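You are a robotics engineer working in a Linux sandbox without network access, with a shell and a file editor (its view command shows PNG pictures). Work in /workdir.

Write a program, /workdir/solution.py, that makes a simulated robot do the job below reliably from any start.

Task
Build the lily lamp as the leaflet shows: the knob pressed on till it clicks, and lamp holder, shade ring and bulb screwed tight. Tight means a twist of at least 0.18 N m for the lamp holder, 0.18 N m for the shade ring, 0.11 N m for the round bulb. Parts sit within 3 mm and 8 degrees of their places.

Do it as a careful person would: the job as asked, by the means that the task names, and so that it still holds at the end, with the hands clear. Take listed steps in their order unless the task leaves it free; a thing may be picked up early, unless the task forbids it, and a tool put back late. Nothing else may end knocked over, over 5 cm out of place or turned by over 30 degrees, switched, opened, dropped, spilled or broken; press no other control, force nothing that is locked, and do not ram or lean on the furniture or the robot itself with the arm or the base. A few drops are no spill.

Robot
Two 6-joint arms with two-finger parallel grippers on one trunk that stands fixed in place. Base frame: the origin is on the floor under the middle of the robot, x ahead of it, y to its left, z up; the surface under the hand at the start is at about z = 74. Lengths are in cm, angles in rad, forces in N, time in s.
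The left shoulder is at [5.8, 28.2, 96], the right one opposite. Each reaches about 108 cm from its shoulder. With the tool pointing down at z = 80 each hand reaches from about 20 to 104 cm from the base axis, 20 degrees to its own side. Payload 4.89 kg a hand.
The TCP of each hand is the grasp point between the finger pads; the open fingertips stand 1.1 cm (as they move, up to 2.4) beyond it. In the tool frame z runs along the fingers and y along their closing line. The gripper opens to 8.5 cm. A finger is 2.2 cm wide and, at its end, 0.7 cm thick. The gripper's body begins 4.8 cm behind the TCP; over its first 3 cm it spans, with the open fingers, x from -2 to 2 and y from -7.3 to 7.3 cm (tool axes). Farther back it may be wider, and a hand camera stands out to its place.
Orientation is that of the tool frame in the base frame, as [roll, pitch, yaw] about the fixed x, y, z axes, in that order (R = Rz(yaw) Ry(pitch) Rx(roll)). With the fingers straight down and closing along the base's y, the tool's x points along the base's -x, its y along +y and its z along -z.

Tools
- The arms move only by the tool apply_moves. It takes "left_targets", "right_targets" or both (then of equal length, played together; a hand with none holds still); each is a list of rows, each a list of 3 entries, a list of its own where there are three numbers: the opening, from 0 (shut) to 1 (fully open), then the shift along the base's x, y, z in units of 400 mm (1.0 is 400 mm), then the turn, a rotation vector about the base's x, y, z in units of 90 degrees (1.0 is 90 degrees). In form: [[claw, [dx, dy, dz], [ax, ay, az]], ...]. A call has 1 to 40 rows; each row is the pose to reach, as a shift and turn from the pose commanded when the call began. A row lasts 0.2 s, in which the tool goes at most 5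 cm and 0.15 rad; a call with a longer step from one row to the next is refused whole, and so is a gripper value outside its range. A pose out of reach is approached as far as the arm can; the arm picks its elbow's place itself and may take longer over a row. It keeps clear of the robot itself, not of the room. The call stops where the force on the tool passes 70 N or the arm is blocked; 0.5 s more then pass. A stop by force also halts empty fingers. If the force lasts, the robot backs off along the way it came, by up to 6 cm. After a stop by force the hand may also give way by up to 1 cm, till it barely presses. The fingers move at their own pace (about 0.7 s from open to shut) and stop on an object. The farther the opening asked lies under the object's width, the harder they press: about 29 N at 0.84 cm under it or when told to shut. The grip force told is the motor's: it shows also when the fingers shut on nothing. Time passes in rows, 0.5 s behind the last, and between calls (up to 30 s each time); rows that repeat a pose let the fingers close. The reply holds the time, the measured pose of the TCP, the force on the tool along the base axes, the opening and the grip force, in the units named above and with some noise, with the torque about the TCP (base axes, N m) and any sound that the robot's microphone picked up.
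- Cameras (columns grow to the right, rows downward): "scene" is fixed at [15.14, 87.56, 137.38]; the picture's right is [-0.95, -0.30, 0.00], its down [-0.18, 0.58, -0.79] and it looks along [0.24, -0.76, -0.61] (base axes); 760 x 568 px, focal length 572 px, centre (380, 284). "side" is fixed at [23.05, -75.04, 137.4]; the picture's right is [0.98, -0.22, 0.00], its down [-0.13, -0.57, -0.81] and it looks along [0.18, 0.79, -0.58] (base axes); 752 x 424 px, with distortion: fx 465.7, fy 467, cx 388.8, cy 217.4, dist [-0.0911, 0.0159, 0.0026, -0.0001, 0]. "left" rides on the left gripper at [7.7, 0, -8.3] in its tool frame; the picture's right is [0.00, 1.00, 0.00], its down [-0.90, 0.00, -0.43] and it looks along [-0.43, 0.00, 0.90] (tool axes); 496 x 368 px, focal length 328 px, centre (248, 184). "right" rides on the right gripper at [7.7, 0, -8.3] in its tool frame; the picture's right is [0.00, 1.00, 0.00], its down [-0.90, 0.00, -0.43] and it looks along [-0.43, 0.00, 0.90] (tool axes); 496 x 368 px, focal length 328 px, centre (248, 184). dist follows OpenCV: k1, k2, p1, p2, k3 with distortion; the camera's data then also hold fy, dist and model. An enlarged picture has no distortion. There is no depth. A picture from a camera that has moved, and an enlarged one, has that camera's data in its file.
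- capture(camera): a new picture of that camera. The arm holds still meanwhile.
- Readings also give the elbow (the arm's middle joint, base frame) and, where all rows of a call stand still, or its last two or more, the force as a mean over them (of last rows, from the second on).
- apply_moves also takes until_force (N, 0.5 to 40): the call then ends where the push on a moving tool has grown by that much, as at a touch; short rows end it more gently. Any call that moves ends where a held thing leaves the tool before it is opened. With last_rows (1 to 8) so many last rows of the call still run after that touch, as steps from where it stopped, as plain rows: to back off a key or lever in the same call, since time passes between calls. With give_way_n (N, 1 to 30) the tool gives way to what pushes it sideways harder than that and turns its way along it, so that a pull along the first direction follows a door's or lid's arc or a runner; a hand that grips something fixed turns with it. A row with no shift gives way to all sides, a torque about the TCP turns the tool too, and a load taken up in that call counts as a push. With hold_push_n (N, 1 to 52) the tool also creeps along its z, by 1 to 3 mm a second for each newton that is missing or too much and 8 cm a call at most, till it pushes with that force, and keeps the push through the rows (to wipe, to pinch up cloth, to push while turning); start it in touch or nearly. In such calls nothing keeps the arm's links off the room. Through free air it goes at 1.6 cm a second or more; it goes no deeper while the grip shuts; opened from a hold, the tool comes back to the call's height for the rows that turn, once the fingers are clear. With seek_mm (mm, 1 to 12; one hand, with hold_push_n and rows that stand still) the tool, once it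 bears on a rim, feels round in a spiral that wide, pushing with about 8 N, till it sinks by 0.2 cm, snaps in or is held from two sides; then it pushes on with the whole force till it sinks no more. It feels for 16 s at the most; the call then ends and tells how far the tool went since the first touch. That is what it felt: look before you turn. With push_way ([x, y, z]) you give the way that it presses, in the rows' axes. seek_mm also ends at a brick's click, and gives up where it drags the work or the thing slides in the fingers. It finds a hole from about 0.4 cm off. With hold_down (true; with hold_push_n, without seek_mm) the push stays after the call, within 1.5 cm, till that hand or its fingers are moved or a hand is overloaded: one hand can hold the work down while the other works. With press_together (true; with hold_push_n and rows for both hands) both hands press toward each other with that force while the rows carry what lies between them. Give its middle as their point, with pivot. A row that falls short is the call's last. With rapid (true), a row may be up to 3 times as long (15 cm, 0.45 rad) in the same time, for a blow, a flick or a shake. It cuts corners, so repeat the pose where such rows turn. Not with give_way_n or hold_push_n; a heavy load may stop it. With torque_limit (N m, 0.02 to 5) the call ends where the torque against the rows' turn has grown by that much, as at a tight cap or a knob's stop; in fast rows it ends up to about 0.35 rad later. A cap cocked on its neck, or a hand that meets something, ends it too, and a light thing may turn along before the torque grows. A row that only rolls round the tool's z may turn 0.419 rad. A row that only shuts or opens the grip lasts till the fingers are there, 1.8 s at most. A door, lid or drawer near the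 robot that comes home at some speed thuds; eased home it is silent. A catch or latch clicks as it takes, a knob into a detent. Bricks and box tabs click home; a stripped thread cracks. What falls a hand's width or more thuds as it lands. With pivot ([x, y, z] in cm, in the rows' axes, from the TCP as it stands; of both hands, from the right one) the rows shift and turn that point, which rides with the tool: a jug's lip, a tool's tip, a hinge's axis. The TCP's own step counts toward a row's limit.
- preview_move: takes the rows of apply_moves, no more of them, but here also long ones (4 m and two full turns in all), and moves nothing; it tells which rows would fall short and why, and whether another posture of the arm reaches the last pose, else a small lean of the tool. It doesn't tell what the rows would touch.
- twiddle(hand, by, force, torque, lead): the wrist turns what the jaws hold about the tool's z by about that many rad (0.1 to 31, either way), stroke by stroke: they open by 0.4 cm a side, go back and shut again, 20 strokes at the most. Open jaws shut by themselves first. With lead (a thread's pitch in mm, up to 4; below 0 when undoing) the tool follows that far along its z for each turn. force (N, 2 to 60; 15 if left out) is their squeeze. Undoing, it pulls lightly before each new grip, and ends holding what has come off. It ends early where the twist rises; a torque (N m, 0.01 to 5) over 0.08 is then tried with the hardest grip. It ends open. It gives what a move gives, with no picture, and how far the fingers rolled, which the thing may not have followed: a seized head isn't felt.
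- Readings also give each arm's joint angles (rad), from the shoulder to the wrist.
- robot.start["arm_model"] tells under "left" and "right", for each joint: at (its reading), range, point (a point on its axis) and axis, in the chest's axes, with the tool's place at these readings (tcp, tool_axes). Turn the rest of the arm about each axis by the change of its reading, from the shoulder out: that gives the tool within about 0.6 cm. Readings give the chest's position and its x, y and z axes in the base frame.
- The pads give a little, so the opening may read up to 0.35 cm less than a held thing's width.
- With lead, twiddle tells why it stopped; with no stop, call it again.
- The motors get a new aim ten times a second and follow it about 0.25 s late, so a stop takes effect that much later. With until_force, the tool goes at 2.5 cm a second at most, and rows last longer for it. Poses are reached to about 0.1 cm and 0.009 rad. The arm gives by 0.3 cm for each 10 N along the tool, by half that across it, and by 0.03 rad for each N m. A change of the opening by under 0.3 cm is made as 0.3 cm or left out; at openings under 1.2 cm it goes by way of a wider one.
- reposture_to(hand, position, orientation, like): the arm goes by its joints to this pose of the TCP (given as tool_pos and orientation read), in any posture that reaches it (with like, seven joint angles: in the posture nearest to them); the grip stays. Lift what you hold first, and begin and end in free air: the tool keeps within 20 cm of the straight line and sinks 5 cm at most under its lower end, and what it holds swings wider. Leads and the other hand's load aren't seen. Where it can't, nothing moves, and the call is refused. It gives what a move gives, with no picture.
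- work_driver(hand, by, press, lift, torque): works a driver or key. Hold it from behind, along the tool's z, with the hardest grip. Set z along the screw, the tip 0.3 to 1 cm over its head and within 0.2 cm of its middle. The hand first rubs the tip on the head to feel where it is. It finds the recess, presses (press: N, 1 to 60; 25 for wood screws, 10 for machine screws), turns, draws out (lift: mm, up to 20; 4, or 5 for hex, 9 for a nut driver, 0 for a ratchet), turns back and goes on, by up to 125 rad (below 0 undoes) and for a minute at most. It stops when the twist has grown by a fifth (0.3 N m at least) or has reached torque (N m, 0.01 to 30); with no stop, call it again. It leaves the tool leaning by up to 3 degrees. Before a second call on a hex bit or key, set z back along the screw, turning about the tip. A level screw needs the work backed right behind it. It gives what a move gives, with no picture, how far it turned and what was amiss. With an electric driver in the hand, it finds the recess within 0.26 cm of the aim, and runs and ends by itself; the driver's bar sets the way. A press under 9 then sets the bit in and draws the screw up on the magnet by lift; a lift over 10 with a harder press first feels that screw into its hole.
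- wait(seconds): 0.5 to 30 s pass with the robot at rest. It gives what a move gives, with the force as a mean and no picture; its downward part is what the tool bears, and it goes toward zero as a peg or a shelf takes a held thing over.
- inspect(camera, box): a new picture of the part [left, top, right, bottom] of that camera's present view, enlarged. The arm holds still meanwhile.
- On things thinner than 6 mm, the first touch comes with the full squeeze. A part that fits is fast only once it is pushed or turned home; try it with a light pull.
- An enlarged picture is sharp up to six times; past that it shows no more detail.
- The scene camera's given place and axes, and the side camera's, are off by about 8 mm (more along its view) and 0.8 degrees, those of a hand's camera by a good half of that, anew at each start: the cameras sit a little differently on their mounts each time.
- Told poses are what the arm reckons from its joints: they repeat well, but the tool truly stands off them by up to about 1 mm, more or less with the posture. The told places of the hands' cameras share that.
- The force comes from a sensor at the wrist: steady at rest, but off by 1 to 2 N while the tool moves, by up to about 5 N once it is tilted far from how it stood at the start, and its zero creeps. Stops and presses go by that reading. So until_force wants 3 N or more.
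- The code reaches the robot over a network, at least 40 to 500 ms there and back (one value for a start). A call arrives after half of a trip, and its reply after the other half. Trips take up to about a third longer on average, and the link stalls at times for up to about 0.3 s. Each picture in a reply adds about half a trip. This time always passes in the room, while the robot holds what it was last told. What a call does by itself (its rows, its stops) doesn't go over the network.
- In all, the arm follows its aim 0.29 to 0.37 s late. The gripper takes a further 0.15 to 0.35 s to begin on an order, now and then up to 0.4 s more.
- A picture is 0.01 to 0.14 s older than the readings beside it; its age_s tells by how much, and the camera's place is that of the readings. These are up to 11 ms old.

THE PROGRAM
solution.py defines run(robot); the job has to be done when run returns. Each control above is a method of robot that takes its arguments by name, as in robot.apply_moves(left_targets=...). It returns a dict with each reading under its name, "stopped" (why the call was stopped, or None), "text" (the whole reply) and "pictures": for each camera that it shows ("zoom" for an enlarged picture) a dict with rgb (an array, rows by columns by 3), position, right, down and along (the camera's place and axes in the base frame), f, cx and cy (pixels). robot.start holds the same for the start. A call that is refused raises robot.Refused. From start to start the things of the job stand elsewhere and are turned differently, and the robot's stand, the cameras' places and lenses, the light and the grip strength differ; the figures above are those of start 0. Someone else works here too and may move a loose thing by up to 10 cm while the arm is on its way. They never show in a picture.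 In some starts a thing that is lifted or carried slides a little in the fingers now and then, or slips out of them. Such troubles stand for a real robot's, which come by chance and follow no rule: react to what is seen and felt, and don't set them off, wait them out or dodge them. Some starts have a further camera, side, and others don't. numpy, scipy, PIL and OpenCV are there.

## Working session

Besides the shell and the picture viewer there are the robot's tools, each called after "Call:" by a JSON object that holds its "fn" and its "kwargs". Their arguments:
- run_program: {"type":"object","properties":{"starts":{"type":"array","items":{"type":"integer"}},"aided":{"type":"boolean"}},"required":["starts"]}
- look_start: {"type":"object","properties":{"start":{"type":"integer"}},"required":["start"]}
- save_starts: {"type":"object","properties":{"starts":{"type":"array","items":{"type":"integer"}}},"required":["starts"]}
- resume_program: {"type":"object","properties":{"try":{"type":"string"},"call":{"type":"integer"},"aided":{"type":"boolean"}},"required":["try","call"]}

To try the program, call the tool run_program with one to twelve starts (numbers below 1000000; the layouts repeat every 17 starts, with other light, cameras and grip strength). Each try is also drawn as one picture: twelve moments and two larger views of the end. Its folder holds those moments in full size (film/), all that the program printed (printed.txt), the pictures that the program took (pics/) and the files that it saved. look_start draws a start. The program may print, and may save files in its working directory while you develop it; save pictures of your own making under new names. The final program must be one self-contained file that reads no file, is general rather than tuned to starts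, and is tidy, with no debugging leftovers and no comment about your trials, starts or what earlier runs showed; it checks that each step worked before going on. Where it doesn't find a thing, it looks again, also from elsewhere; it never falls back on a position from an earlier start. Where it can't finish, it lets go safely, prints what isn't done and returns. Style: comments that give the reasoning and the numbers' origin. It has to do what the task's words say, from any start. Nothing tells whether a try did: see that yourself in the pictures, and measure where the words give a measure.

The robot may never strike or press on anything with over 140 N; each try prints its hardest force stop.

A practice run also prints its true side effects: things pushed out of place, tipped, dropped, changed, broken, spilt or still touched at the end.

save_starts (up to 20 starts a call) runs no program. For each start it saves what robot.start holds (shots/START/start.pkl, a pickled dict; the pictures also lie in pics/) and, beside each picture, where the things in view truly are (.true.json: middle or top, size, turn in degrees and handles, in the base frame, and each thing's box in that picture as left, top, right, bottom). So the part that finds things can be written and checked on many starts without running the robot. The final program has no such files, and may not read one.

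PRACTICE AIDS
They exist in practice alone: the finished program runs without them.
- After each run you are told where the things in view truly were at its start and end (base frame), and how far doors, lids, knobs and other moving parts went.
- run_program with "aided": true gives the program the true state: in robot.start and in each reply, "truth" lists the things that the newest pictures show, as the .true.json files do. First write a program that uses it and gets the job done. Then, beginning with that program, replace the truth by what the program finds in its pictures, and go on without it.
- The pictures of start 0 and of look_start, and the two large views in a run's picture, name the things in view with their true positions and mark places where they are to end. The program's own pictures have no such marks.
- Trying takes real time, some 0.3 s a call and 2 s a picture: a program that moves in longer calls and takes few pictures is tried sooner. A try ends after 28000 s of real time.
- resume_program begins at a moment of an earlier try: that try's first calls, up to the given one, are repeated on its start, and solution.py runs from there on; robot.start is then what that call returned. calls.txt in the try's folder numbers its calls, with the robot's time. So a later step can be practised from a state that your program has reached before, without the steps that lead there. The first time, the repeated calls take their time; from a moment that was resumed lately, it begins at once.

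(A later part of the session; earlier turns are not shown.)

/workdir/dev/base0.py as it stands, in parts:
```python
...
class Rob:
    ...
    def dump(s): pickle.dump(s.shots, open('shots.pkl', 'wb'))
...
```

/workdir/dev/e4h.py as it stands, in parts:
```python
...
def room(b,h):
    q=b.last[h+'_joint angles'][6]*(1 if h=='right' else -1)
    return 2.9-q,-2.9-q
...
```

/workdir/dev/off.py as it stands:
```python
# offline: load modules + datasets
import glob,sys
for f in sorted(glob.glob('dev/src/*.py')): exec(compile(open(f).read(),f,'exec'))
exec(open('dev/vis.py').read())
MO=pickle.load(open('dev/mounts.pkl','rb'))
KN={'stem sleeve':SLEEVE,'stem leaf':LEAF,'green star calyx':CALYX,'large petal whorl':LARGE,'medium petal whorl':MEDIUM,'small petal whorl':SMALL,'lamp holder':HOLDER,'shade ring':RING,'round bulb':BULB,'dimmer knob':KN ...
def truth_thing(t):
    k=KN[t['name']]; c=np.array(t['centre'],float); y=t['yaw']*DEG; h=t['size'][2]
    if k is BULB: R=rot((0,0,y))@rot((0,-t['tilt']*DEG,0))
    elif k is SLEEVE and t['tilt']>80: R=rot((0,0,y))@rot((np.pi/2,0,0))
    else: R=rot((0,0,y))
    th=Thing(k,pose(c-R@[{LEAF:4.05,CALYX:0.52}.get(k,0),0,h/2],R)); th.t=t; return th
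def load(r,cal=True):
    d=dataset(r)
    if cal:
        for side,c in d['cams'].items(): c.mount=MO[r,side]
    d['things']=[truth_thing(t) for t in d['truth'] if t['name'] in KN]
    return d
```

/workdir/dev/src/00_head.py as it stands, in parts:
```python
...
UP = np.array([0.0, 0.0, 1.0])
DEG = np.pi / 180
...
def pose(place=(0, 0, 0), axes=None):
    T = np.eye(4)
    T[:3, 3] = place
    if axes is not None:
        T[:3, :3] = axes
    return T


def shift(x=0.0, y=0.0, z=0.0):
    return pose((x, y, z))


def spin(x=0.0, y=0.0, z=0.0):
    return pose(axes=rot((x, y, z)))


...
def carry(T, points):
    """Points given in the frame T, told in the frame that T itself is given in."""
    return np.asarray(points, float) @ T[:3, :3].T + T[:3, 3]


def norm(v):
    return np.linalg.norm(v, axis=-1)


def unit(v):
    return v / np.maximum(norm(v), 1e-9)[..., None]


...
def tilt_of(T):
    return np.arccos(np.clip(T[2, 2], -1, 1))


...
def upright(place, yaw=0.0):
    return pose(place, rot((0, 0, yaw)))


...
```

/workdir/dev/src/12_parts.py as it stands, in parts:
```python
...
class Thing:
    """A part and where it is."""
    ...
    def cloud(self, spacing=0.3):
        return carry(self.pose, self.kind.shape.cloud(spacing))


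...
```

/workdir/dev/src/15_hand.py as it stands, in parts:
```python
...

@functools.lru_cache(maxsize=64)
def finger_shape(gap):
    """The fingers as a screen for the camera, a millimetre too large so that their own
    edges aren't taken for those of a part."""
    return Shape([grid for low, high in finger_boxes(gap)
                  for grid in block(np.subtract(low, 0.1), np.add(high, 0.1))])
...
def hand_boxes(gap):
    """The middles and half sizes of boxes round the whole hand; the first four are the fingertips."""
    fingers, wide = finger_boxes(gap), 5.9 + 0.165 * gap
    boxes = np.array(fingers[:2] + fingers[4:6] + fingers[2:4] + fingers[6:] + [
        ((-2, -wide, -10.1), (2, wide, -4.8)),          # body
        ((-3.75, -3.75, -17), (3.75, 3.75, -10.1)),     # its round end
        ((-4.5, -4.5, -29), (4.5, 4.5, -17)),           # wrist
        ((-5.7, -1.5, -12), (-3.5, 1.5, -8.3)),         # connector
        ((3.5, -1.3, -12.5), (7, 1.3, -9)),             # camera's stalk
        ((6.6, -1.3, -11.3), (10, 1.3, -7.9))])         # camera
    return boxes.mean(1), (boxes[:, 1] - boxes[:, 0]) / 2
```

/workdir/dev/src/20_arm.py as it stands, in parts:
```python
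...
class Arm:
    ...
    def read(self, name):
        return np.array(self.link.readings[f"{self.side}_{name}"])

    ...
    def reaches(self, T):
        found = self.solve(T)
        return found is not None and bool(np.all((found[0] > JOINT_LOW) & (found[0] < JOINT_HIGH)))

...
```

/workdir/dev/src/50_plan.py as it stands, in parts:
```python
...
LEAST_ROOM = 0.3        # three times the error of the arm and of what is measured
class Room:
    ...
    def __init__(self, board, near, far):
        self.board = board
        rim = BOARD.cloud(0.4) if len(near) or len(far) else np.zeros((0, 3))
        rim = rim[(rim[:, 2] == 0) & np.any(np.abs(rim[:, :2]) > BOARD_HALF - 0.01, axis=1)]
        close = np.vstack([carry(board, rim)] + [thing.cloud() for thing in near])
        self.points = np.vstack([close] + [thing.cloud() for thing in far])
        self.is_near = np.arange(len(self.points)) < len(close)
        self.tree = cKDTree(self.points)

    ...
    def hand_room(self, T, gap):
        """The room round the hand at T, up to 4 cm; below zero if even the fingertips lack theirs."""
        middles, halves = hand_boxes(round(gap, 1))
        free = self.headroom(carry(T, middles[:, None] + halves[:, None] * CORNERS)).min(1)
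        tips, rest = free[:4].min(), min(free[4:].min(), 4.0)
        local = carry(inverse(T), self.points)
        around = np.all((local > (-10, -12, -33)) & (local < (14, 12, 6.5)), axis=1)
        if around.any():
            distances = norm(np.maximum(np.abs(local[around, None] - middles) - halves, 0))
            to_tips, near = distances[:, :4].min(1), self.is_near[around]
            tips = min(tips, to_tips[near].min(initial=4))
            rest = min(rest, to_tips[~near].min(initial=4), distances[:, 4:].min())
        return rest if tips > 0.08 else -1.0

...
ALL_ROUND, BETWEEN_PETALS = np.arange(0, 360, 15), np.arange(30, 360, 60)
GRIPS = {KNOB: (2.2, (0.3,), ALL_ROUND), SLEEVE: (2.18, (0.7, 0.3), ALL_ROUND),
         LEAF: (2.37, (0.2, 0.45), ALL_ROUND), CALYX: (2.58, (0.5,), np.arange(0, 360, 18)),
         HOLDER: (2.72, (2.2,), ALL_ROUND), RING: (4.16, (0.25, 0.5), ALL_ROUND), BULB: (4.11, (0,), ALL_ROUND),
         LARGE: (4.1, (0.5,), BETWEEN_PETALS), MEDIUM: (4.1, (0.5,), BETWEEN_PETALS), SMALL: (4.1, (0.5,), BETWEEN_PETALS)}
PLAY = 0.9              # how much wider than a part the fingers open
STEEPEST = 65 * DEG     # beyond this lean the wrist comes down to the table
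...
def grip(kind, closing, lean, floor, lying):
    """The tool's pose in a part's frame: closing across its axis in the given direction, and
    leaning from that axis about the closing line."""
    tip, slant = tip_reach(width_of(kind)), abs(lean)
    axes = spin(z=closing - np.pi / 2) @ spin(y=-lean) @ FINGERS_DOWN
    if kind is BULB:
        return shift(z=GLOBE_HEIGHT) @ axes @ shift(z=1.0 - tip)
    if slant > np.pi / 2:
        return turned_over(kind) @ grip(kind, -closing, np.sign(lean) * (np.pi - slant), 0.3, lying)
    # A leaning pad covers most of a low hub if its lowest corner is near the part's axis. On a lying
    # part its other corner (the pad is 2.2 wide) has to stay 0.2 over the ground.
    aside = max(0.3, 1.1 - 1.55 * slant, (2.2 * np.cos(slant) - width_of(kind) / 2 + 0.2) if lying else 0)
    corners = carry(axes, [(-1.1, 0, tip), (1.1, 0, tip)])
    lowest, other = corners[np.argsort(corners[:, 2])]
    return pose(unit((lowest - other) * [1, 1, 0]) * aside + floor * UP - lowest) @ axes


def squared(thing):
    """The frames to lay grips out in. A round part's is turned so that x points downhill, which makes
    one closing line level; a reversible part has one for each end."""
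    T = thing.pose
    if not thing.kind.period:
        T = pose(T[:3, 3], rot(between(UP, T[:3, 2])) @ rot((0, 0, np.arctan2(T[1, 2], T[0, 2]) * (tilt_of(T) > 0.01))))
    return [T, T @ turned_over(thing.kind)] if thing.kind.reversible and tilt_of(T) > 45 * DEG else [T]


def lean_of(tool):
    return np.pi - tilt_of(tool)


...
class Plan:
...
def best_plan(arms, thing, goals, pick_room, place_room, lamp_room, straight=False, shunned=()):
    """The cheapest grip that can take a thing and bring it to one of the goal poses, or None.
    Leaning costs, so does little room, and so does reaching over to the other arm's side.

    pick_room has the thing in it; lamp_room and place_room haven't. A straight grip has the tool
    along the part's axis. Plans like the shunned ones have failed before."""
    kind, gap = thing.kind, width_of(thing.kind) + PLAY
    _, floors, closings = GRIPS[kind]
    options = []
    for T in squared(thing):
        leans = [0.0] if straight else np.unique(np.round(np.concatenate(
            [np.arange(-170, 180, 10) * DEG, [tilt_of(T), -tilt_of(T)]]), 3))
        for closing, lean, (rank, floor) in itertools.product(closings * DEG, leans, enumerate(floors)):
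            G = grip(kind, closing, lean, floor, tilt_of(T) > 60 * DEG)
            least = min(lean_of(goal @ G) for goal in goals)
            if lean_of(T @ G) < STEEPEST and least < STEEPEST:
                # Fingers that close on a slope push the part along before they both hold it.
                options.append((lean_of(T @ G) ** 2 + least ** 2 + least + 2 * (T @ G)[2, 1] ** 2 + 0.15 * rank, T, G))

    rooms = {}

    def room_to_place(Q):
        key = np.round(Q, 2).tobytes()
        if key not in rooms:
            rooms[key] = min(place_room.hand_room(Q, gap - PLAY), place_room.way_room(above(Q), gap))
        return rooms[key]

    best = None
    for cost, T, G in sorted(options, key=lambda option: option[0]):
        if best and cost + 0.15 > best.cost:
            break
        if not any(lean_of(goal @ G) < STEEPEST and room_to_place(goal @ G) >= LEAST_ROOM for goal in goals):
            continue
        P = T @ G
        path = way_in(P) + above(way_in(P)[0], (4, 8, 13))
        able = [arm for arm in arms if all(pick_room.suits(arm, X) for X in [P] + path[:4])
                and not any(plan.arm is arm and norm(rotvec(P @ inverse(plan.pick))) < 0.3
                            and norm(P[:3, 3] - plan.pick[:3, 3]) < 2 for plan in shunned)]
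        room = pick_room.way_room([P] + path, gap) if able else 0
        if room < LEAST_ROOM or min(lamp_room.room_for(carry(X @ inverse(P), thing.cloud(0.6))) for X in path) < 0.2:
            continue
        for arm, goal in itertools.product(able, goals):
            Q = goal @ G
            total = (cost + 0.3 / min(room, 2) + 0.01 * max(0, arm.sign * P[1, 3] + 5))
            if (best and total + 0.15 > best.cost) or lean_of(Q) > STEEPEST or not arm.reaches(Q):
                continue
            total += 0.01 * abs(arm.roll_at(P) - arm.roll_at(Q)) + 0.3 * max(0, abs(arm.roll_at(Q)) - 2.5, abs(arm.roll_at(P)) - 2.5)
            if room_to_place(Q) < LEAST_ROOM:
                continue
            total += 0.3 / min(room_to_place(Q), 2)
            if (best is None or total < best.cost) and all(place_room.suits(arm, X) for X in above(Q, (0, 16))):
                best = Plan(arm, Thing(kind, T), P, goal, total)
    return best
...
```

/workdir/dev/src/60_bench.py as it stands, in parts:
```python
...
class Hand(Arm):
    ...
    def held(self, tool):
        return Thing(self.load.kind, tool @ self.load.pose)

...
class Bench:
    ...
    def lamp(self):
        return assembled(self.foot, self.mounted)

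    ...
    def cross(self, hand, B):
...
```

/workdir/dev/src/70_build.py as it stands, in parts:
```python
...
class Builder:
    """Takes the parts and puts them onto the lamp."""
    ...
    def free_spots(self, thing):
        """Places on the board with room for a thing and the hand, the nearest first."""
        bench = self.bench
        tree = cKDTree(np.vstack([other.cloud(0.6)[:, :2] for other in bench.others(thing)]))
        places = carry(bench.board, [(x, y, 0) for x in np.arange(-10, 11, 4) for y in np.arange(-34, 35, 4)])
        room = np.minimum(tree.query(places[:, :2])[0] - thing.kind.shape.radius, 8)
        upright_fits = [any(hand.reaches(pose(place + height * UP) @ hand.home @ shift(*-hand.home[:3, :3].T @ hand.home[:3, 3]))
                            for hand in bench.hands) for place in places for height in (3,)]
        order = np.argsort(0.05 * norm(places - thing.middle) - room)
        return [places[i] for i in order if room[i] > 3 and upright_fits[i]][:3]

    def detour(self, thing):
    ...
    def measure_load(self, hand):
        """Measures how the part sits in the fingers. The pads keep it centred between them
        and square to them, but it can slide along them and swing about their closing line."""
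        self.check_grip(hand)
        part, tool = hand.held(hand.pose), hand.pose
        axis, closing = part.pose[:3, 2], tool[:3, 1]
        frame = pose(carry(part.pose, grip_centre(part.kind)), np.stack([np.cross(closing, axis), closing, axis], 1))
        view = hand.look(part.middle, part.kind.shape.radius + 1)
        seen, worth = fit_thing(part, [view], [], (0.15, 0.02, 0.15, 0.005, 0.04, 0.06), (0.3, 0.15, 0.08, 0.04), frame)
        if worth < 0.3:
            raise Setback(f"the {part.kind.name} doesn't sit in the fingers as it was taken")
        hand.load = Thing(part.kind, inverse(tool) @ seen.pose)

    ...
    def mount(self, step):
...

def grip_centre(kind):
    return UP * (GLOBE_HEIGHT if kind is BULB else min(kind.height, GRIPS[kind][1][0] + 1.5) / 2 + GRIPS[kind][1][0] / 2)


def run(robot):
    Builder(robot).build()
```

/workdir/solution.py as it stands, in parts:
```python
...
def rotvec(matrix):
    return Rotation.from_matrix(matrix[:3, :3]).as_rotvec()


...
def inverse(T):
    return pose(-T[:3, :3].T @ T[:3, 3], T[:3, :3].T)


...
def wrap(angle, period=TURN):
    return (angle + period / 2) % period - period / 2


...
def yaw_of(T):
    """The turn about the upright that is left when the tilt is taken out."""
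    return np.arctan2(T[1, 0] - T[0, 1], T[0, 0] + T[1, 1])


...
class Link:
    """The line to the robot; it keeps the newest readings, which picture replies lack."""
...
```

```bash
cd /workdir && ls runs/015_start17/pics | head -8; head -5 runs/015_start17/calls.txt | cut -c1-200; df -h . | tail -1; python - <<'E'
p='/workdir/dev/src/50_plan.py'; s=open(p).read()
s=s.replace("""HOLDER: (2.72, (2.2,), ALL_ROUND), RING: (4.16, (0.25, 0.5), ALL_ROUND), BULB: (4.11, (0,), ALL_ROUND),""","""HOLDER: (2.72, (2.2,), ALL_ROUND), RING: (4.16, (0.25, 0.5), ALL_ROUND),
         BULB: (2 * GLOBE_RADIUS, (GLOBE_HEIGHT - 1,), ALL_ROUND),""")
s=s.replace("""        return shift(z=GLOBE_HEIGHT) @ axes @ shift(z=1.0 - tip)
""","""        return shift(z=GLOBE_HEIGHT) @ axes @ shift(z=GLOBE_HEIGHT - floor - tip)
""")
s=s.replace("""def squared(thing):""","""def grips(kind, tilt, straight):
    \"\"\"All grips on a part that is so tilted, each with a cost. A straight grip has the tool along its axis.\"\"\"
    _, floors, closings = GRIPS[kind]
    leans = [0.0] if straight else np.unique(np.round(np.append(np.arange(-170, 180, 10) * DEG, [tilt, -tilt]), 3))
    rolls = np.arange(-90, 90, 30) * DEG if kind is BULB and not straight else [0.0]    # a ball takes any
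    for closing, lean, roll, (rank, floor) in itertools.product(closings * DEG, leans, rolls, enumerate(floors)):
        yield 0.15 * rank + 0.3 * abs(roll), grip(kind, closing, lean, floor, tilt > 60 * DEG) @ spin(z=roll)


def grip_centre(kind):
    \"\"\"The place on a part's axis that lies between the pads.\"\"\"
    floor = GRIPS[kind][1][0]
    return UP * (GLOBE_HEIGHT if kind is BULB else (floor + min(kind.height, floor + 2)) / 2)


def squared(thing):""")
a=s.index("    _, floors, closings = GRIPS[kind]\n    options = []"); b=s.index("    rooms = {}")
s=s[:a]+"""    options = []
    for T in squared(thing):
        for cost, G in grips(kind, tilt_of(T), straight):
            at_pick, at_goal = lean_of(T @ G), lean_of(goals[0] @ G)
            if max(at_pick, at_goal) < STEEPEST:
                # Fingers that close on a slope push the part along before they both hold it.
                options.append((cost + at_pick ** 2 + at_goal ** 2 + at_goal + 2 * (T @ G)[2, 1] ** 2, T, G))

"""+s[b:]
s=s.replace("if not any(lean_of(goal @ G) < STEEPEST and room_to_place(goal @ G) >= LEAST_ROOM for goal in goals):","if not any(room_to_place(goal @ G) >= LEAST_ROOM for goal in goals):")
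s=s.replace(" or lean_of(Q) > STEEPEST or not arm.reaches(Q)"," or not arm.reaches(Q)")
s=s.replace("""    pick_room has the thing in it; lamp_room and place_room haven't. A straight grip has the tool
    along the part's axis. Plans like the shunned ones have failed before.""","""    The goals differ only by turns about the upright. pick_room has the thing in it; lamp_room and
    place_room haven't. Plans like the shunned ones have failed before.""")
open(p,'w').write(s)
p='/workdir/dev/src/70_build.py'; s=open(p).read()
a=s.index("def grip_centre"); b=s.index("def run(")
s=s[:a]+s[b:]
s=s.replace("""        axis, closing = part.pose[:3, 2], tool[:3, 1]
        frame = pose(carry(part.pose, grip_centre(part.kind)), np.stack([np.cross(closing, axis), closing, axis], 1))
""","""        closing = tool[:3, 1]
        across = unit(np.cross(closing, part.pose[:3, 2]))
        frame = pose(carry(part.pose, grip_centre(part.kind)), np.stack([across, closing, np.cross(across, closing)], 1))
""")
s=s.replace("""        upright_fits = [any(hand.reaches(pose(place + height * UP) @ hand.home @ shift(*-hand.home[:3, :3].T @ hand.home[:3, 3]))
                            for hand in bench.hands) for place in places for height in (3,)]
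        order = np.argsort(0.05 * norm(places - thing.middle) - room)
        return [places[i] for i in order if room[i] > 3 and upright_fits[i]][:3]
""","""        # With the tool upright an arm can't come within 28 cm of its base.
        out = np.min([norm((places - hand.base)[:, :2]) for hand in bench.hands], axis=0) > 36
        order = np.argsort(0.05 * norm(places - thing.middle) - room)
        return [places[i] for i in order if room[i] > 3 and out[i]][:3]
""")
open(p,'w').write(s)
E
cat > /tmp/prof.py <<'E'
import cProfile,pstats,sys
sys.argv=['x','3']
cProfile.run(open('/tmp/t5.py').read(),'/tmp/prof.out')
pstats.Stats('/tmp/prof.out').sort_stats('cumtime').print_stats(22)
E
OMP_NUM_THREADS=1 python /tmp/prof.py | cut -c1-160
```

```text
000_left.json
000_left.png
000_right.json
000_right.png
000_scene.json
000_scene.png
000_side.json
000_side.png
1 4.3 s apply_moves
2 4.4 s capture
3 8.8 s apply_moves
4 8.8 s capture
5 12.4 s apply_moves
/dev/vda        252G  2.1G   80G   3% /
runs/015_start17
  knob           3.5s left  cost 0.75 tilt 0 lean 10 -> 10 roll 2.3 2.4 
  sleeve        13.5s right cost 1.69 tilt 0 lean 30 -> 30 roll -1.6 -1.8 [True, True, True]
  leaf          11.9s left  cost 1.60 tilt 5 lean 25 -> 30 roll 0.3 -1.8 [False, True]
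  sleeve         5.9s left  cost 1.85 tilt 0 lean 30 -> 30 roll 0.3 0.1 [True, True]
  leaf           8.4s NONE tilt 33 [26.873 33.844 76.301]
  sleeve         1.1s left  cost 2.37 tilt 90 lean 50 -> -40 roll -0.1 -0.8 
  calyx          0.7s left  cost 0.30 tilt 0 lean 0 -> 0 roll -0.7 -1.0 
  lamp holder    0.7s left  cost 0.38 tilt 0 lean 0 -> 0 roll 0.4 0.4 
  large whorl    0.6s left  cost 0.59 tilt 0 lean 0 -> 0 roll -0.2 0.1 
  medium whorl   0.3s right cost 0.37 tilt 0 lean 0 -> 0 roll -0.1 -0.4 
  small whorl    0.3s right cost 0.36 tilt 0 lean 0 -> 0 roll 1.2 1.2 
  shade ring     2.1s left  cost 0.30 tilt 0 lean 0 -> 0 roll 1.2 1.2 
  bulb           3.2s right cost 2.65 tilt 71 lean -21 -> 50 roll 1.1 -0.5 
Sat Dec 26 00:56:26 2026    /tmp/prof.out

         11428884 function calls (11396002 primitive calls) in 67.239 seconds

   Ordered by: cumulative time
   List reduced from 2413 to 22 due to restriction <22>

   ncalls  tottime  percall  cumtime  percall filename:lineno(function)
    395/1    0.007    0.000   67.249   67.249 {built-in method builtins.exec}
       17    0.233    0.014   51.798    3.047 dev/src/50_plan.py:145(best_plan)
    22463   15.577    0.001   43.184    0.002 dev/src/50_plan.py:33(hand_room)
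    29892    0.104    0.000   37.973    0.001 dev/src/50_plan.py:162(room_to_place)
     5303    0.057    0.000   31.861    0.006 dev/src/50_plan.py:47(way_room)
     6217    0.015    0.000   31.308    0.005 {built-in method builtins.any}
    27213    0.078    0.000   31.296    0.001 dev/src/50_plan.py:172(<genexpr>)
   518694   19.849    0.000   19.849    0.000 {method 'reduce' of 'numpy.ufunc' objects}
   136094    0.169    0.000   12.064    0.000 dev/src/00_head.py:64(norm)
   162143    6.974    0.000    7.030    0.000 dev/src/00_head.py:59(carry)
       12    0.006    0.001    6.590    0.549 dev/src/40_find.py:164(measure)
       10    0.046    0.005    6.404    0.640 dev/src/40_find.py:140(search)
    35858    1.016    0.000    3.913    0.000 dev/src/50_plan.py:22(headroom)
       74    0.221    0.003    3.782    0.051 dev/src/30_edges.py:106(likeness)
       72    0.150    0.002    3.724    0.052 dev/src/30_edges.py:171(fit_edges)
       70    0.002    0.000    3.664    0.052 dev/src/40_find.py:127(fit_thing)
      164    0.057    0.000    3.431    0.021 dev/src/40_find.py:97(guesses)
      258    1.483    0.006    3.421    0.013 dev/src/40_find.py:63(match_outlines)
       47    0.001    0.000    3.227    0.069 dev/src/40_find.py:171(judged)
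```

```bash
cd /workdir && python - <<'E'
p='/workdir/dev/src/50_plan.py'; s=open(p).read()
a=s.index("        local = carry(inverse(T), self.points)"); b=s.index("            tips = min(tips, to_tips[near]")
s=s[:a]+"""        x, y, z = local = (T[:3, :3].T @ (self.points - T[:3, 3]).T).astype(np.float32)
        around = (np.abs(x - 2) < 12) & (np.abs(y) < 12) & (np.abs(z + 13) < 20)
        if around.any():
            distances = np.sqrt(sum(np.maximum(np.abs(along - middle[:, None]) - half[:, None], 0) ** 2
                                    for along, middle, half in zip(local[:, around], middles.T, halves.T)))
            to_tips, near = distances[:4].min(0), self.is_near[around]
"""+s[b:]
s=s.replace("distances[:, 4:].min())","distances[4:].min())")
s=s.replace("        self.points = np.vstack([close] + [thing.cloud() for thing in far])\n","        self.points = np.asfortranarray(np.vstack([close] + [thing.cloud() for thing in far]))\n")
s=s.replace("""        rim = BOARD.cloud(0.4) if len(near) or len(far) else np.zeros((0, 3))
""","""        rim = BOARD.cloud(0.4)
""")
open(p,'w').write(s)
p='/workdir/dev/src/15_hand.py'; s=open(p).read()
s=s.replace("        ((6.6, -1.3, -11.3), (10, 1.3, -7.9))])         # camera","        ((6.6, -1.3, -11.3), (10, 1.3, -7.9))], np.float32)     # camera").replace("\n\n\n\n@functools","\n\n\n@functools")
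open(p,'w').write(s)
E
cat > dev/debug.py <<'E'


# ======================= DEV ONLY =======================
import pickle, time, traceback, os, sys
np.set_printoptions(precision=2, suppress=True, linewidth=200)
KN={'stem sleeve':SLEEVE,'stem leaf':LEAF,'green star calyx':CALYX,'large petal whorl':LARGE,'medium petal whorl':MEDIUM,'small petal whorl':SMALL,'lamp holder':HOLDER,'shade ring':RING,'round bulb':BULB,'dimmer knob':KNOB,'lamp foot':FOOT}
KINDS={k.name:k for k in list(KN.values())+[STAND,PEG]}
class DBG: n=0; t=0; truth={}; last=[]; shots=[]; states={}; f=None; job=None; tag=''; events=[]
def log(*a):
    if DBG.f is None: DBG.f=open('log.txt','w')
    print('%4d %6.1f'%(DBG.n,DBG.t),*[('%.2f'%x if isinstance(x,(float,np.floating)) else x) for x in a],file=DBG.f,flush=True)
_print=print
def print(*a,**k):
    if 'file' not in k: log('PRINT',*a)
    _print(*a,**k)
def box_mid(th):
    k=th.kind
    return carry(th.pose,[{LEAF:4.05,CALYX:0.52}.get(k,0),0,{LEAF:1.3,LARGE:1.9,MEDIUM:2.2,SMALL:2.4,FOOT:7.5}.get(k,k.shape.middle[2] if k is not CALYX else 0.6)])
def vs(th,truth=None):
    c=[t for t in (DBG.last if truth is None else truth) if KN.get(t['name']) is th.kind]
    if not c: return 'no truth'
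    t=min(c,key=lambda t:norm(box_mid(th)-t['centre'])); k=th.kind
    return 'err %s tilt %.0f/%d'%(box_mid(th)-t['centre'],tilt_of(th.pose)/DEG,t['tilt'])+(' yawerr %.1f'%(wrap(yaw_of(th.pose)-t['yaw']*DEG,k.period)/DEG) if k.period else '')
_call=Link.call
def call(self,name,**a):
    try: r=_call(self,name,**a)
    finally: DBG.n+=1
    DBG.t=r.get('t',DBG.t)
    if r.get('truth'): DBG.last=r['truth']
    if r.get('heard'): log('  heard',r['heard'])
    if r.get('stopped') and 'grew' not in r['stopped'] and 'grown' not in r['stopped']: log('  stopped',r['stopped'])
    return r
Link.call=call
def wrapm(cls,name,after=None,before=None):
    f=getattr(cls,name)
    def g(*a,**k):
        old=DBG.tag
        if name not in('look','feel','play','turn_about'): DBG.tag=name
        pre=before(*a,**k) if before else None
        try: r=f(*a,**k)
        finally: DBG.tag=old
        if after: after(r,pre,*a,**k)
        return r
    setattr(cls,name,g)
def flat(things): return [(t.kind.name,t.pose) for t in things]
def state():
    b=DBG.job.bench
    return dict(board=b.board,foot=b.foot,mounted=flat(b.mounted),loose=flat(b.loose),sighted=b.sighted_by and b.sighted_by.side,
                cams={h.side:dict(vars(h.camera)) for h in b.hands},loads={h.side:h.load and flat([h.load])[0] for h in b.hands},opening={h.side:h.opening for h in b.hands},taken=DBG.job.taken)
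def restore(job,s):
    b=job.bench; b.board,b.foot=s['board'],s['foot']; un=lambda l:[Thing(KINDS[n],T) for n,T in l]
    b.mounted,b.loose=un(s['mounted']),un(s['loose']); job.taken=s['taken']
    for h in b.hands:
        vars(h.camera).update(s['cams'][h.side]); h.load=s['loads'][h.side] and un([s['loads'][h.side]])[0]; h.opening=s['opening'][h.side]
        if h.side==s['sighted']: b.sighted_by=h
def after_look(v,pre,hand,*a,**k):
    DBG.shots.append(dict(n=DBG.n,tag=DBG.tag,side=hand.side,tool=v.tool,gap=v.gap,f=v.focal,c=v.centre+0.5,truth=DBG.last,state=state()))
wrapm(Hand,'look',after_look)
def mark(label):
    DBG.states[DBG.n]=state(); log('==',label)
wrapm(Bench,'find_workplace',lambda r,p,b:log('board',b.board[:2,3],yaw_of(b.board)/DEG,'foot',b.foot[:2,3]))
wrapm(Bench,'calibrate_camera',lambda r,p,b,h:log('calib',h.side,(inverse(NOMINAL_MOUNT)@h.camera.mount)[:3,3],rotvec(inverse(NOMINAL_MOUNT)@h.camera.mount)/DEG,vs(b.lamp[0])))
wrapm(Bench,'examine',lambda r,p,b,g,*a:log('examine',g.kind.name,g.middle,'->',r and r.middle,r and 'tilt %.0f'%(tilt_of(r.pose)/DEG),r and vs(r)))
wrapm(Bench,'take_stock',lambda r,p,b,*a:log('stock',len(b.loose),'+',len(b.mounted)),lambda b,*a:mark('take_stock'))
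wrapm(Bench,'survey')
wrapm(Bench,'sight_lamp',lambda r,p,b,h,**k:log('  sight',h.side,'moved',b.foot[:2,3]-p[:2,3],wrap(yaw_of(b.foot)-yaw_of(p))/DEG,vs(b.lamp[0])),lambda b,h,**k:b.foot)
wrapm(Builder,'mount',None,lambda j,s:mark('mount %d %s'%(len(j.bench.mounted),s.kind.name)))
def lean(T): return '%.0f'%(lean_of(T)/DEG)
wrapm(Builder,'take',lambda r,p,j,pl:log('  took gap',pl.arm.gap),lambda j,p:log('  take',p.thing.kind.name,p.arm.side,p.thing.middle,'lean',lean(p.pick),lean(p.goal@inverse(p.thing.pose)@p.pick),'cost',p.cost))
wrapm(Builder,'set_down',None,lambda j,p:log('  set_down',p.goal[:3,3]))
def after_load(r,old,j,h):
    c=grip_centre(old.kind); log('  load moved',carry(h.load.pose,c)-carry(old.pose,c),rotvec(h.load.pose@inverse(old.pose))/DEG,'old',vs(Thing(old.kind,h.pose@old.pose)),'new',vs(h.held(h.pose)))
wrapm(Builder,'measure_load',after_load,lambda j,h:h.load)
wrapm(Builder,'aim_at_lamp',lambda r,p,j,h,s:log('  aim moved',j.bench.foot[:2,3]-p[:2,3],wrap(yaw_of(j.bench.foot)-yaw_of(p))/DEG,vs(j.bench.lamp[0])),lambda j,h,s:j.bench.foot)
def felt(r,p,h,T,*a,**k):
    if h.load: log('    feel',r,a,'bottom',h.held(h.pose).pose[:3,3]-DBG.job.bench.foot[:3,3],'F',h.read('contact_force'))
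wrapm(Arm,'feel',felt)
def turned_log(r,p,j,h,c,angle,*a,**k):
    if abs(angle)>0.1: log('    turn',bool(r),'roll',h.roll,'z',h.pose[2,3]-BOARD_LEVEL,'F',h.read('contact_force'),'M',h.read('moment'),'gap',h.gap)
    else: DBG.events.append(float(h.read('moment')[2]))
wrapm(Builder,'turn_about',turned_log)
def after_screw(*a): log('    ramp',np.array(DBG.events)); DBG.events=[]
wrapm(Builder,'screw',after_screw)
wrapm(Builder,'confirm',lambda r,p,j,*a:log('  confirm',vs(j.bench.lamp[-1])))
_fit_thing=fit_thing
def fit_thing(thing,views,*a,**k):
    r=_fit_thing(thing,views,*a,**k)
    if DBG.tag in('take','measure_load','confirm'): log('    fit',DBG.tag,'worth',r[1],'shift',r[0].middle-thing.middle,'turn',rotvec(r[0].pose@inverse(thing.pose))/DEG)
    return r
_fit_lamp=fit_lamp
def fit_lamp(*a,**k):
    r=_fit_lamp(*a,**k); log('    fit_lamp n',len(r[1]),'worth',r[1].mean() if len(r[1]) else 0.); return r
_agreement=agreement
def agreement(*a,**k):
    r=_agreement(*a,**k); log('    agreement',float(r)); return r
_init=Builder.__init__
def init(self,robot): _init(self,robot); DBG.job=self
Builder.__init__=init
_run=run
def run(robot):
    try:
        if 'RESUME' in globals():
            d=pickle.loads(RESUME[0]); DBG.n=RESUME[1]
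            job=Builder(robot); restore(job,d); resumed(job)
        else: _run(robot)
    except Exception: log(traceback.format_exc()); _print(traceback.format_exc()[-300:])
    finally:
        log('END',np.array(DBG.events)); pickle.dump(dict(shots=DBG.shots,states=DBG.states),open('dbg.pkl','wb'))
def resumed(job):
    while len(job.bench.mounted)<len(STEPS): job.mount(STEPS[len(job.bench.mounted)])
E
cat > dev/mk.py <<'E'
# python dev/mk.py [final | RUN CALL [extra.py]]  -> solution.py
import sys,glob,pickle
s=''.join(open(f).read() for f in sorted(glob.glob('/workdir/dev/src/*.py')))
a=sys.argv[1:]
if a[:1]!=['final']:
    s+=open('/workdir/dev/debug.py').read()
    if len(a)>=2:
        d=pickle.load(open(f'/workdir/runs/{a[0]}/dbg.pkl','rb'))['states'][int(a[1])]
        s+='\nRESUME=(%r,%d)\n'%(pickle.dumps(d),int(a[1]))
    for f in a:
        if f.endswith('.py'): s+=open(f).read()
open('/workdir/solution.py','w').write(s); compile(s,'s','exec')
E
python dev/mk.py; OMP_NUM_THREADS=1 python /tmp/t5.py 3
```

```text
runs/015_start17
  knob           1.2s left  cost 0.75 tilt 0 lean 10 -> 10 roll 2.3 2.4 
  sleeve         3.5s right cost 1.69 tilt 0 lean 30 -> 30 roll -1.6 -1.8 [True, True, True]
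  leaf           3.4s left  cost 1.60 tilt 5 lean 25 -> 30 roll 0.3 -1.8 [False, True]
  sleeve         1.9s left  cost 1.85 tilt 0 lean 30 -> 30 roll 0.3 0.1 [True, True]
  leaf           3.0s NONE tilt 33 [26.873 33.844 76.301]
  sleeve         0.6s left  cost 2.37 tilt 90 lean 50 -> -40 roll -0.1 -0.8 
  calyx          0.3s left  cost 0.30 tilt 0 lean 0 -> 0 roll -0.7 -1.0 
  lamp holder    0.3s left  cost 0.38 tilt 0 lean 0 -> 0 roll 0.4 0.4 
  large whorl    0.3s left  cost 0.59 tilt 0 lean 0 -> 0 roll -0.2 0.1 
  medium whorl   0.2s right cost 0.37 tilt 0 lean 0 -> 0 roll -0.1 -0.4 
  small whorl    0.2s right cost 0.36 tilt 0 lean 0 -> 0 roll -2.0 -1.9 
  shade ring     0.8s left  cost 0.30 tilt 0 lean 0 -> 0 roll 1.2 1.2 
  bulb           1.4s right cost 2.65 tilt 71 lean -21 -> 50 roll 1.1 -0.5 
```

Call:
{"fn": "run_program", "kwargs": {"starts": [17,22,26,29], "aided": true}}

```text
start 17: the program ran to its end; ended at 786 s after 317 calls; force stops 0; side effects: none; picture: runs/016_start17/film.png
truly, at the start (base frame, cm): lamp foot middle [49.0, 10.0, 82.4], turned -90.0 degrees; stem sleeve middle [39.7, -8.2, 76.3], turned 4.0 degrees; stem leaf middle [29.8, 48.4, 75.8], turned 34.0 degrees; stem sleeve middle [25.6, 24.0, 75.1], turned -88.0 degrees; stem leaf middle [26.6, 34.1, 75.3], turned 100.0 degrees; stem sleeve middle [39.1, 46.0, 76.3], turned 179.0 degrees; green star calyx middle [56.5, 23.0, 75.5], turned -90.0 degrees; large petal whorl middle [51.0, 41.5, 76.8], turned -90.0 degrees; medium petal whorl middle [53.0, -8.5, 77.1], turned -90.0 degrees; small petal whorl middle [39.0, -30.3, 77.3], turned -69.0 degrees; lamp holder middle [45.7, 24.8, 77.3], turned -119.0 degrees; shade ring middle [28.8,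 7.5, 75.5], turned 46.0 degrees; round bulb middle [29.5, -15.6, 76.5], turned -137.0 degrees; dimmer knob middle [38.6, 20.7, 75.7], turned 51.0 degrees; lily lamp leaflet middle [77.3, 7.3, 87.3], turned -91.0 degrees; red plug middle [67.6, -40.9, 74.7], turned -90.0 degrees
truly, at the end (base frame, cm): lamp foot middle [49.0, 10.0, 82.4], turned -90.0 degrees; stem sleeve middle [48.9, 10.0, 78.5], turned 19.0 degrees; stem leaf middle [47.7, 13.8, 81.2], turned 108.0 degrees; stem sleeve middle [49.0, 10.0, 86.5], turned -93.0 degrees; stem leaf middle [50.7, 6.3, 85.2], turned -65.0 degrees; stem sleeve middle [49.0, 10.0, 82.5], turned 147.0 degrees; green star calyx middle [48.9, 9.5, 88.5], turned -92.0 degrees; large petal whorl middle [55.7, 36.7, 76.8], turned -86.0 degrees; medium petal whorl middle [53.0, -8.5, 77.1], turned -90.0 degrees; small petal whorl middle [39.0, -30.3, 77.3], turned -69.0 degrees; lamp holder middle [49.0, 10.0, 91.5], turned 89.0 degrees; shade ring middle [28.8, 7.5, 75.5], turned 46.0 degrees; round bulb middle [29.5, -15.6, 76.5], turned -137.0 degrees; dimmer knob middle [46.3, 6.6, 77.9], turned 31.0 degrees; lamp work board middle [46.0, 10.0, 75.2], turned -90.0 degrees; white lead middle [56.7, -59.5, 74.3]
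 line 1663, in mount
    self.take(plan)
    ~~~~~~~~~^^^^^^
  File "solution.py", line 1751, in g
    try: r=f(*a,**k)
           ~^^^^^^^^
  File "solution.py", line 1508, in take
    raise Setback(f"the {thing.kind.name} isn't where it was")
<run_path>.Setback: the large whorl isn't where it was

start 22: the program ran to its end; ended at 478 s after 185 calls; force stops 0; side effects: none; picture: runs/016_start22/film.png
truly, at the start (base frame, cm): lamp foot middle [43.8, 0.3, 82.4], turned -90.0 degrees; stem sleeve middle [34.1, -0.8, 76.3], turned 170.0 degrees; stem leaf middle [22.0, 45.0, 74.8], turned 93.0 degrees; stem sleeve middle [25.9, -1.5, 76.3], turned -85.0 degrees; stem leaf middle [25.4, 18.5, 76.2], turned 58.0 degrees; stem sleeve middle [34.2, 42.5, 76.3], turned -168.0 degrees; green star calyx middle [51.4, 13.3, 75.5], turned -90.0 degrees; large petal whorl middle [45.9, 31.8, 76.8], turned -90.0 degrees; medium petal whorl middle [47.8, -18.2, 77.1], turned -90.0 degrees; small petal whorl middle [47.7, -36.6, 77.3], turned -161.0 degrees; lamp holder middle [24.1, -11.4, 77.3], turned -41.0 degrees; shade ring middle [32.3, 9.1, 75.5], turned 80.0 degrees; round bulb middle [25.6, 8.0, 76.5], turned 50.0 degrees; dimmer knob middle [28.0, -30.1, 75.7], turned 130.0 degrees; red plug middle [62.6, -50.9, 74.7], turned -90.0 degrees; lily lamp leaflet middle [71.9, 2.7, 87.3], turned -95.0 degrees
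truly, at the end (base frame, cm): lamp foot middle [43.8, 0.3, 82.4], turned -90.0 degrees; stem sleeve middle [34.1, -0.9, 76.3], turned 170.0 degrees; stem leaf middle [21.9, 45.0, 74.8], turned 93.0 degrees; stem sleeve middle [43.9, 0.3, 82.5], turned -84.0 degrees; stem leaf middle [42.5, 4.1, 81.2], turned 110.0 degrees; stem sleeve middle [43.8, 0.3, 78.5], turned 132.0 degrees; green star calyx middle [51.4, 13.3, 75.5], turned -90.0 degrees; large petal whorl middle [45.9, 31.8, 76.8], turned -90.0 degrees; medium petal whorl middle [47.8, -18.2, 77.1], turned -90.0 degrees; small petal whorl middle [47.7, -36.6, 77.3], turned -161.0 degrees; lamp holder middle [24.1, -11.4, 77.3], turned -41.0 degrees; shade ring middle [32.3, 9.1, 75.5], turned 80.0 degrees; round bulb middle [25.6, 8.0, 76.5], turned 50.0 degrees; dimmer knob middle [41.2, -3.1, 77.9], turned -127.0 degrees; lamp work board middle [40.8, 0.3, 75.2], turned -90.0 degrees
and.line(ends[1], B))
           ~~~~~~~~~~~^^^^^^^^^^^^^^^^^^^^^^^^^^^^^^^^^^^^^^^^^^^^^^^^^^^^^^^^
  File "solution.py", line 452, in follow
    raise Setback(f"the {self.side} arm didn't get through: {stopped or 'out of reach'}")
<run_path>.Setback: the right arm didn't get through: out of reach

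start 26: the program ran to its end; ended at 346 s after 163 calls; force stops 0; side effects: lamp knob is still touched; picture: runs/016_start26/film.png
truly, at the start (base frame, cm): lamp foot middle [59.0, 0.0, 82.4], turned -90.0 degrees; stem sleeve middle [35.4, 9.6, 75.1], turned 95.0 degrees; stem leaf middle [42.3, 35.8, 76.2], turned 24.0 degrees; stem sleeve middle [37.1, -5.1, 75.4], turned -164.0 degrees; stem leaf middle [41.0, 22.2, 76.2], turned 164.0 degrees; stem sleeve middle [46.2, -3.2, 76.3], turned -5.0 degrees; green star calyx middle [66.5, 13.0, 75.5], turned -90.0 degrees; large petal whorl middle [61.0, 31.5, 76.8], turned -90.0 degrees; medium petal whorl middle [63.0, -18.5, 77.1], turned -90.0 degrees; small petal whorl middle [45.9, -39.8, 77.3], turned 128.0 degrees; lamp holder middle [45.6, 3.2, 77.3], turned -158.0 degrees; shade ring middle [46.4, 14.5, 75.5], turned -80.0 degrees; round bulb middle [50.7, -21.0, 76.5], turned -13.0 degrees; dimmer knob middle [49.4, 20.8, 75.7], turned 21.0 degrees; red lead middle [66.7, -54.5, 74.3]; lamp work board middle [56.0, 0.0, 75.2], turned -90.0 degrees
truly, at the end (base frame, cm): lamp foot middle [59.0, 0.0, 82.4], turned -90.0 degrees; stem sleeve middle [35.4, 9.6, 75.1], turned 95.0 degrees; stem leaf middle [42.3, 35.8, 76.2], turned 24.0 degrees; stem sleeve middle [37.1, -5.1, 75.4], turned -164.0 degrees; stem leaf middle [41.0, 22.2, 76.2], turned 164.0 degrees; stem sleeve middle [46.2, -3.2, 76.3], turned -5.0 degrees; green star calyx middle [66.5, 13.0, 75.5], turned -90.0 degrees; large petal whorl middle [61.0, 31.5, 76.8], turned -90.0 degrees; medium petal whorl middle [63.0, -18.5, 77.1], turned -90.0 degrees; small petal whorl middle [45.9, -39.8,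 77.3], turned 128.0 degrees; lamp holder middle [45.6, 3.2, 77.3], turned -158.0 degrees; shade ring middle [46.4, 14.5, 75.5], turned -80.0 degrees; round bulb middle [50.6, -21.6, 76.5], turned -56.0 degrees; dimmer knob middle [56.7, -3.5, 79.5], turned 7.0 degrees; lamp work board middle [56.0, 0.0, 75.2], turned -90.0 degrees; lily lamp leaflet middle [87.5, 8.1, 87.3], turned -96.0 degrees
hand, bench.foot @ seat, step.depth, 25 if step.kind is KNOB else 5)
    ~~~~~~~~~~^^^^^^^^^^^^^^^^^^^^^^^^^^^^^^^^^^^^^^^^^^^^^^^^^^^^^^^^^^^^^^^^^^^^^
  File "solution.py", line 1559, in lower
    raise Setback(f"the {hand.load.kind.name} doesn't go on")
<run_path>.Setback: the knob doesn't go on

start 29: the program ran to its end; ended at 332 s after 161 calls; force stops 0; side effects: lamp knob is still touched; picture: runs/016_start29/film.png
truly, at the start (base frame, cm): lamp foot middle [53.6, 11.0, 82.4], turned -90.0 degrees; stem sleeve middle [31.0, 8.2, 75.1], turned -93.0 degrees; stem leaf middle [39.0, 54.4, 75.1], turned -167.0 degrees; stem sleeve middle [52.1, 24.5, 76.3], turned 66.0 degrees; stem leaf middle [33.6, 19.7, 76.2], turned -81.0 degrees; stem sleeve middle [41.3, 14.8, 76.3], turned -71.0 degrees; green star calyx middle [61.0, 24.0, 75.5], turned -90.0 degrees; large petal whorl middle [55.4, 42.5, 76.8], turned -90.0 degrees; medium petal whorl middle [57.7, -7.5, 77.1], turned -90.0 degrees; small petal whorl middle [44.4, -32.8, 77.2], turned 22.0 degrees; lamp holder middle [41.5, 22.3, 77.3], turned -103.0 degrees; shade ring middle [41.2, 4.7, 75.5], turned -33.0 degrees; dimmer knob middle [42.9, 29.2, 75.7], turned 27.0 degrees; red plug middle [72.6, -40.9, 74.7], turned -90.0 degrees; red lead middle [61.7, -44.5, 74.3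]; red plug middle [72.6, -48.1, 74.7], turned -90.0 degrees
truly, at the end (base frame, cm): lamp foot middle [53.6, 11.0, 82.4], turned -90.0 degrees; stem sleeve middle [31.0, 8.2, 75.1], turned -93.0 degrees; stem leaf middle [39.0, 54.4, 75.1], turned -167.0 degrees; stem sleeve middle [52.1, 24.5, 76.3], turned 66.0 degrees; stem leaf middle [33.6, 19.7, 76.2], turned -81.0 degrees; stem sleeve middle [41.3, 14.8, 76.3], turned -71.0 degrees; green star calyx middle [61.0, 24.0, 75.5], turned -90.0 degrees; large petal whorl middle [55.4, 42.5, 76.8], turned -90.0 degrees; medium petal whorl middle [57.7, -7.5, 77.1], turned -90.0 degrees; small petal whorl middle [44.4, -32.8, 77.2], turned 22.0 degrees; lamp holder middle [41.5, 22.3, 77.3], turned -103.0 degrees; shade ring middle [41.2, 4.7, 75.5], turned -33.0 degrees; round bulb middle [39.1, -19.5, 76.5], turned 36.0 degrees; dimmer knob middle [51.2, 7.4, 79.5], turned -3.0 degrees; lamp work board middle [50.6, 11.0, 75.2], turned -90.0 degrees; lily lamp leaflet middle [82.2, 12.6, 87.3], turned -98.0 degrees
hand, bench.foot @ seat, step.depth, 25 if step.kind is KNOB else 5)
    ~~~~~~~~~~^^^^^^^^^^^^^^^^^^^^^^^^^^^^^^^^^^^^^^^^^^^^^^^^^^^^^^^^^^^^^^^^^^^^^
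  File "solution.py", line 1559, in lower
    raise Setback(f"the {hand.load.kind.name} doesn't go on")
<run_path>.Setback: the knob doesn't go on
```

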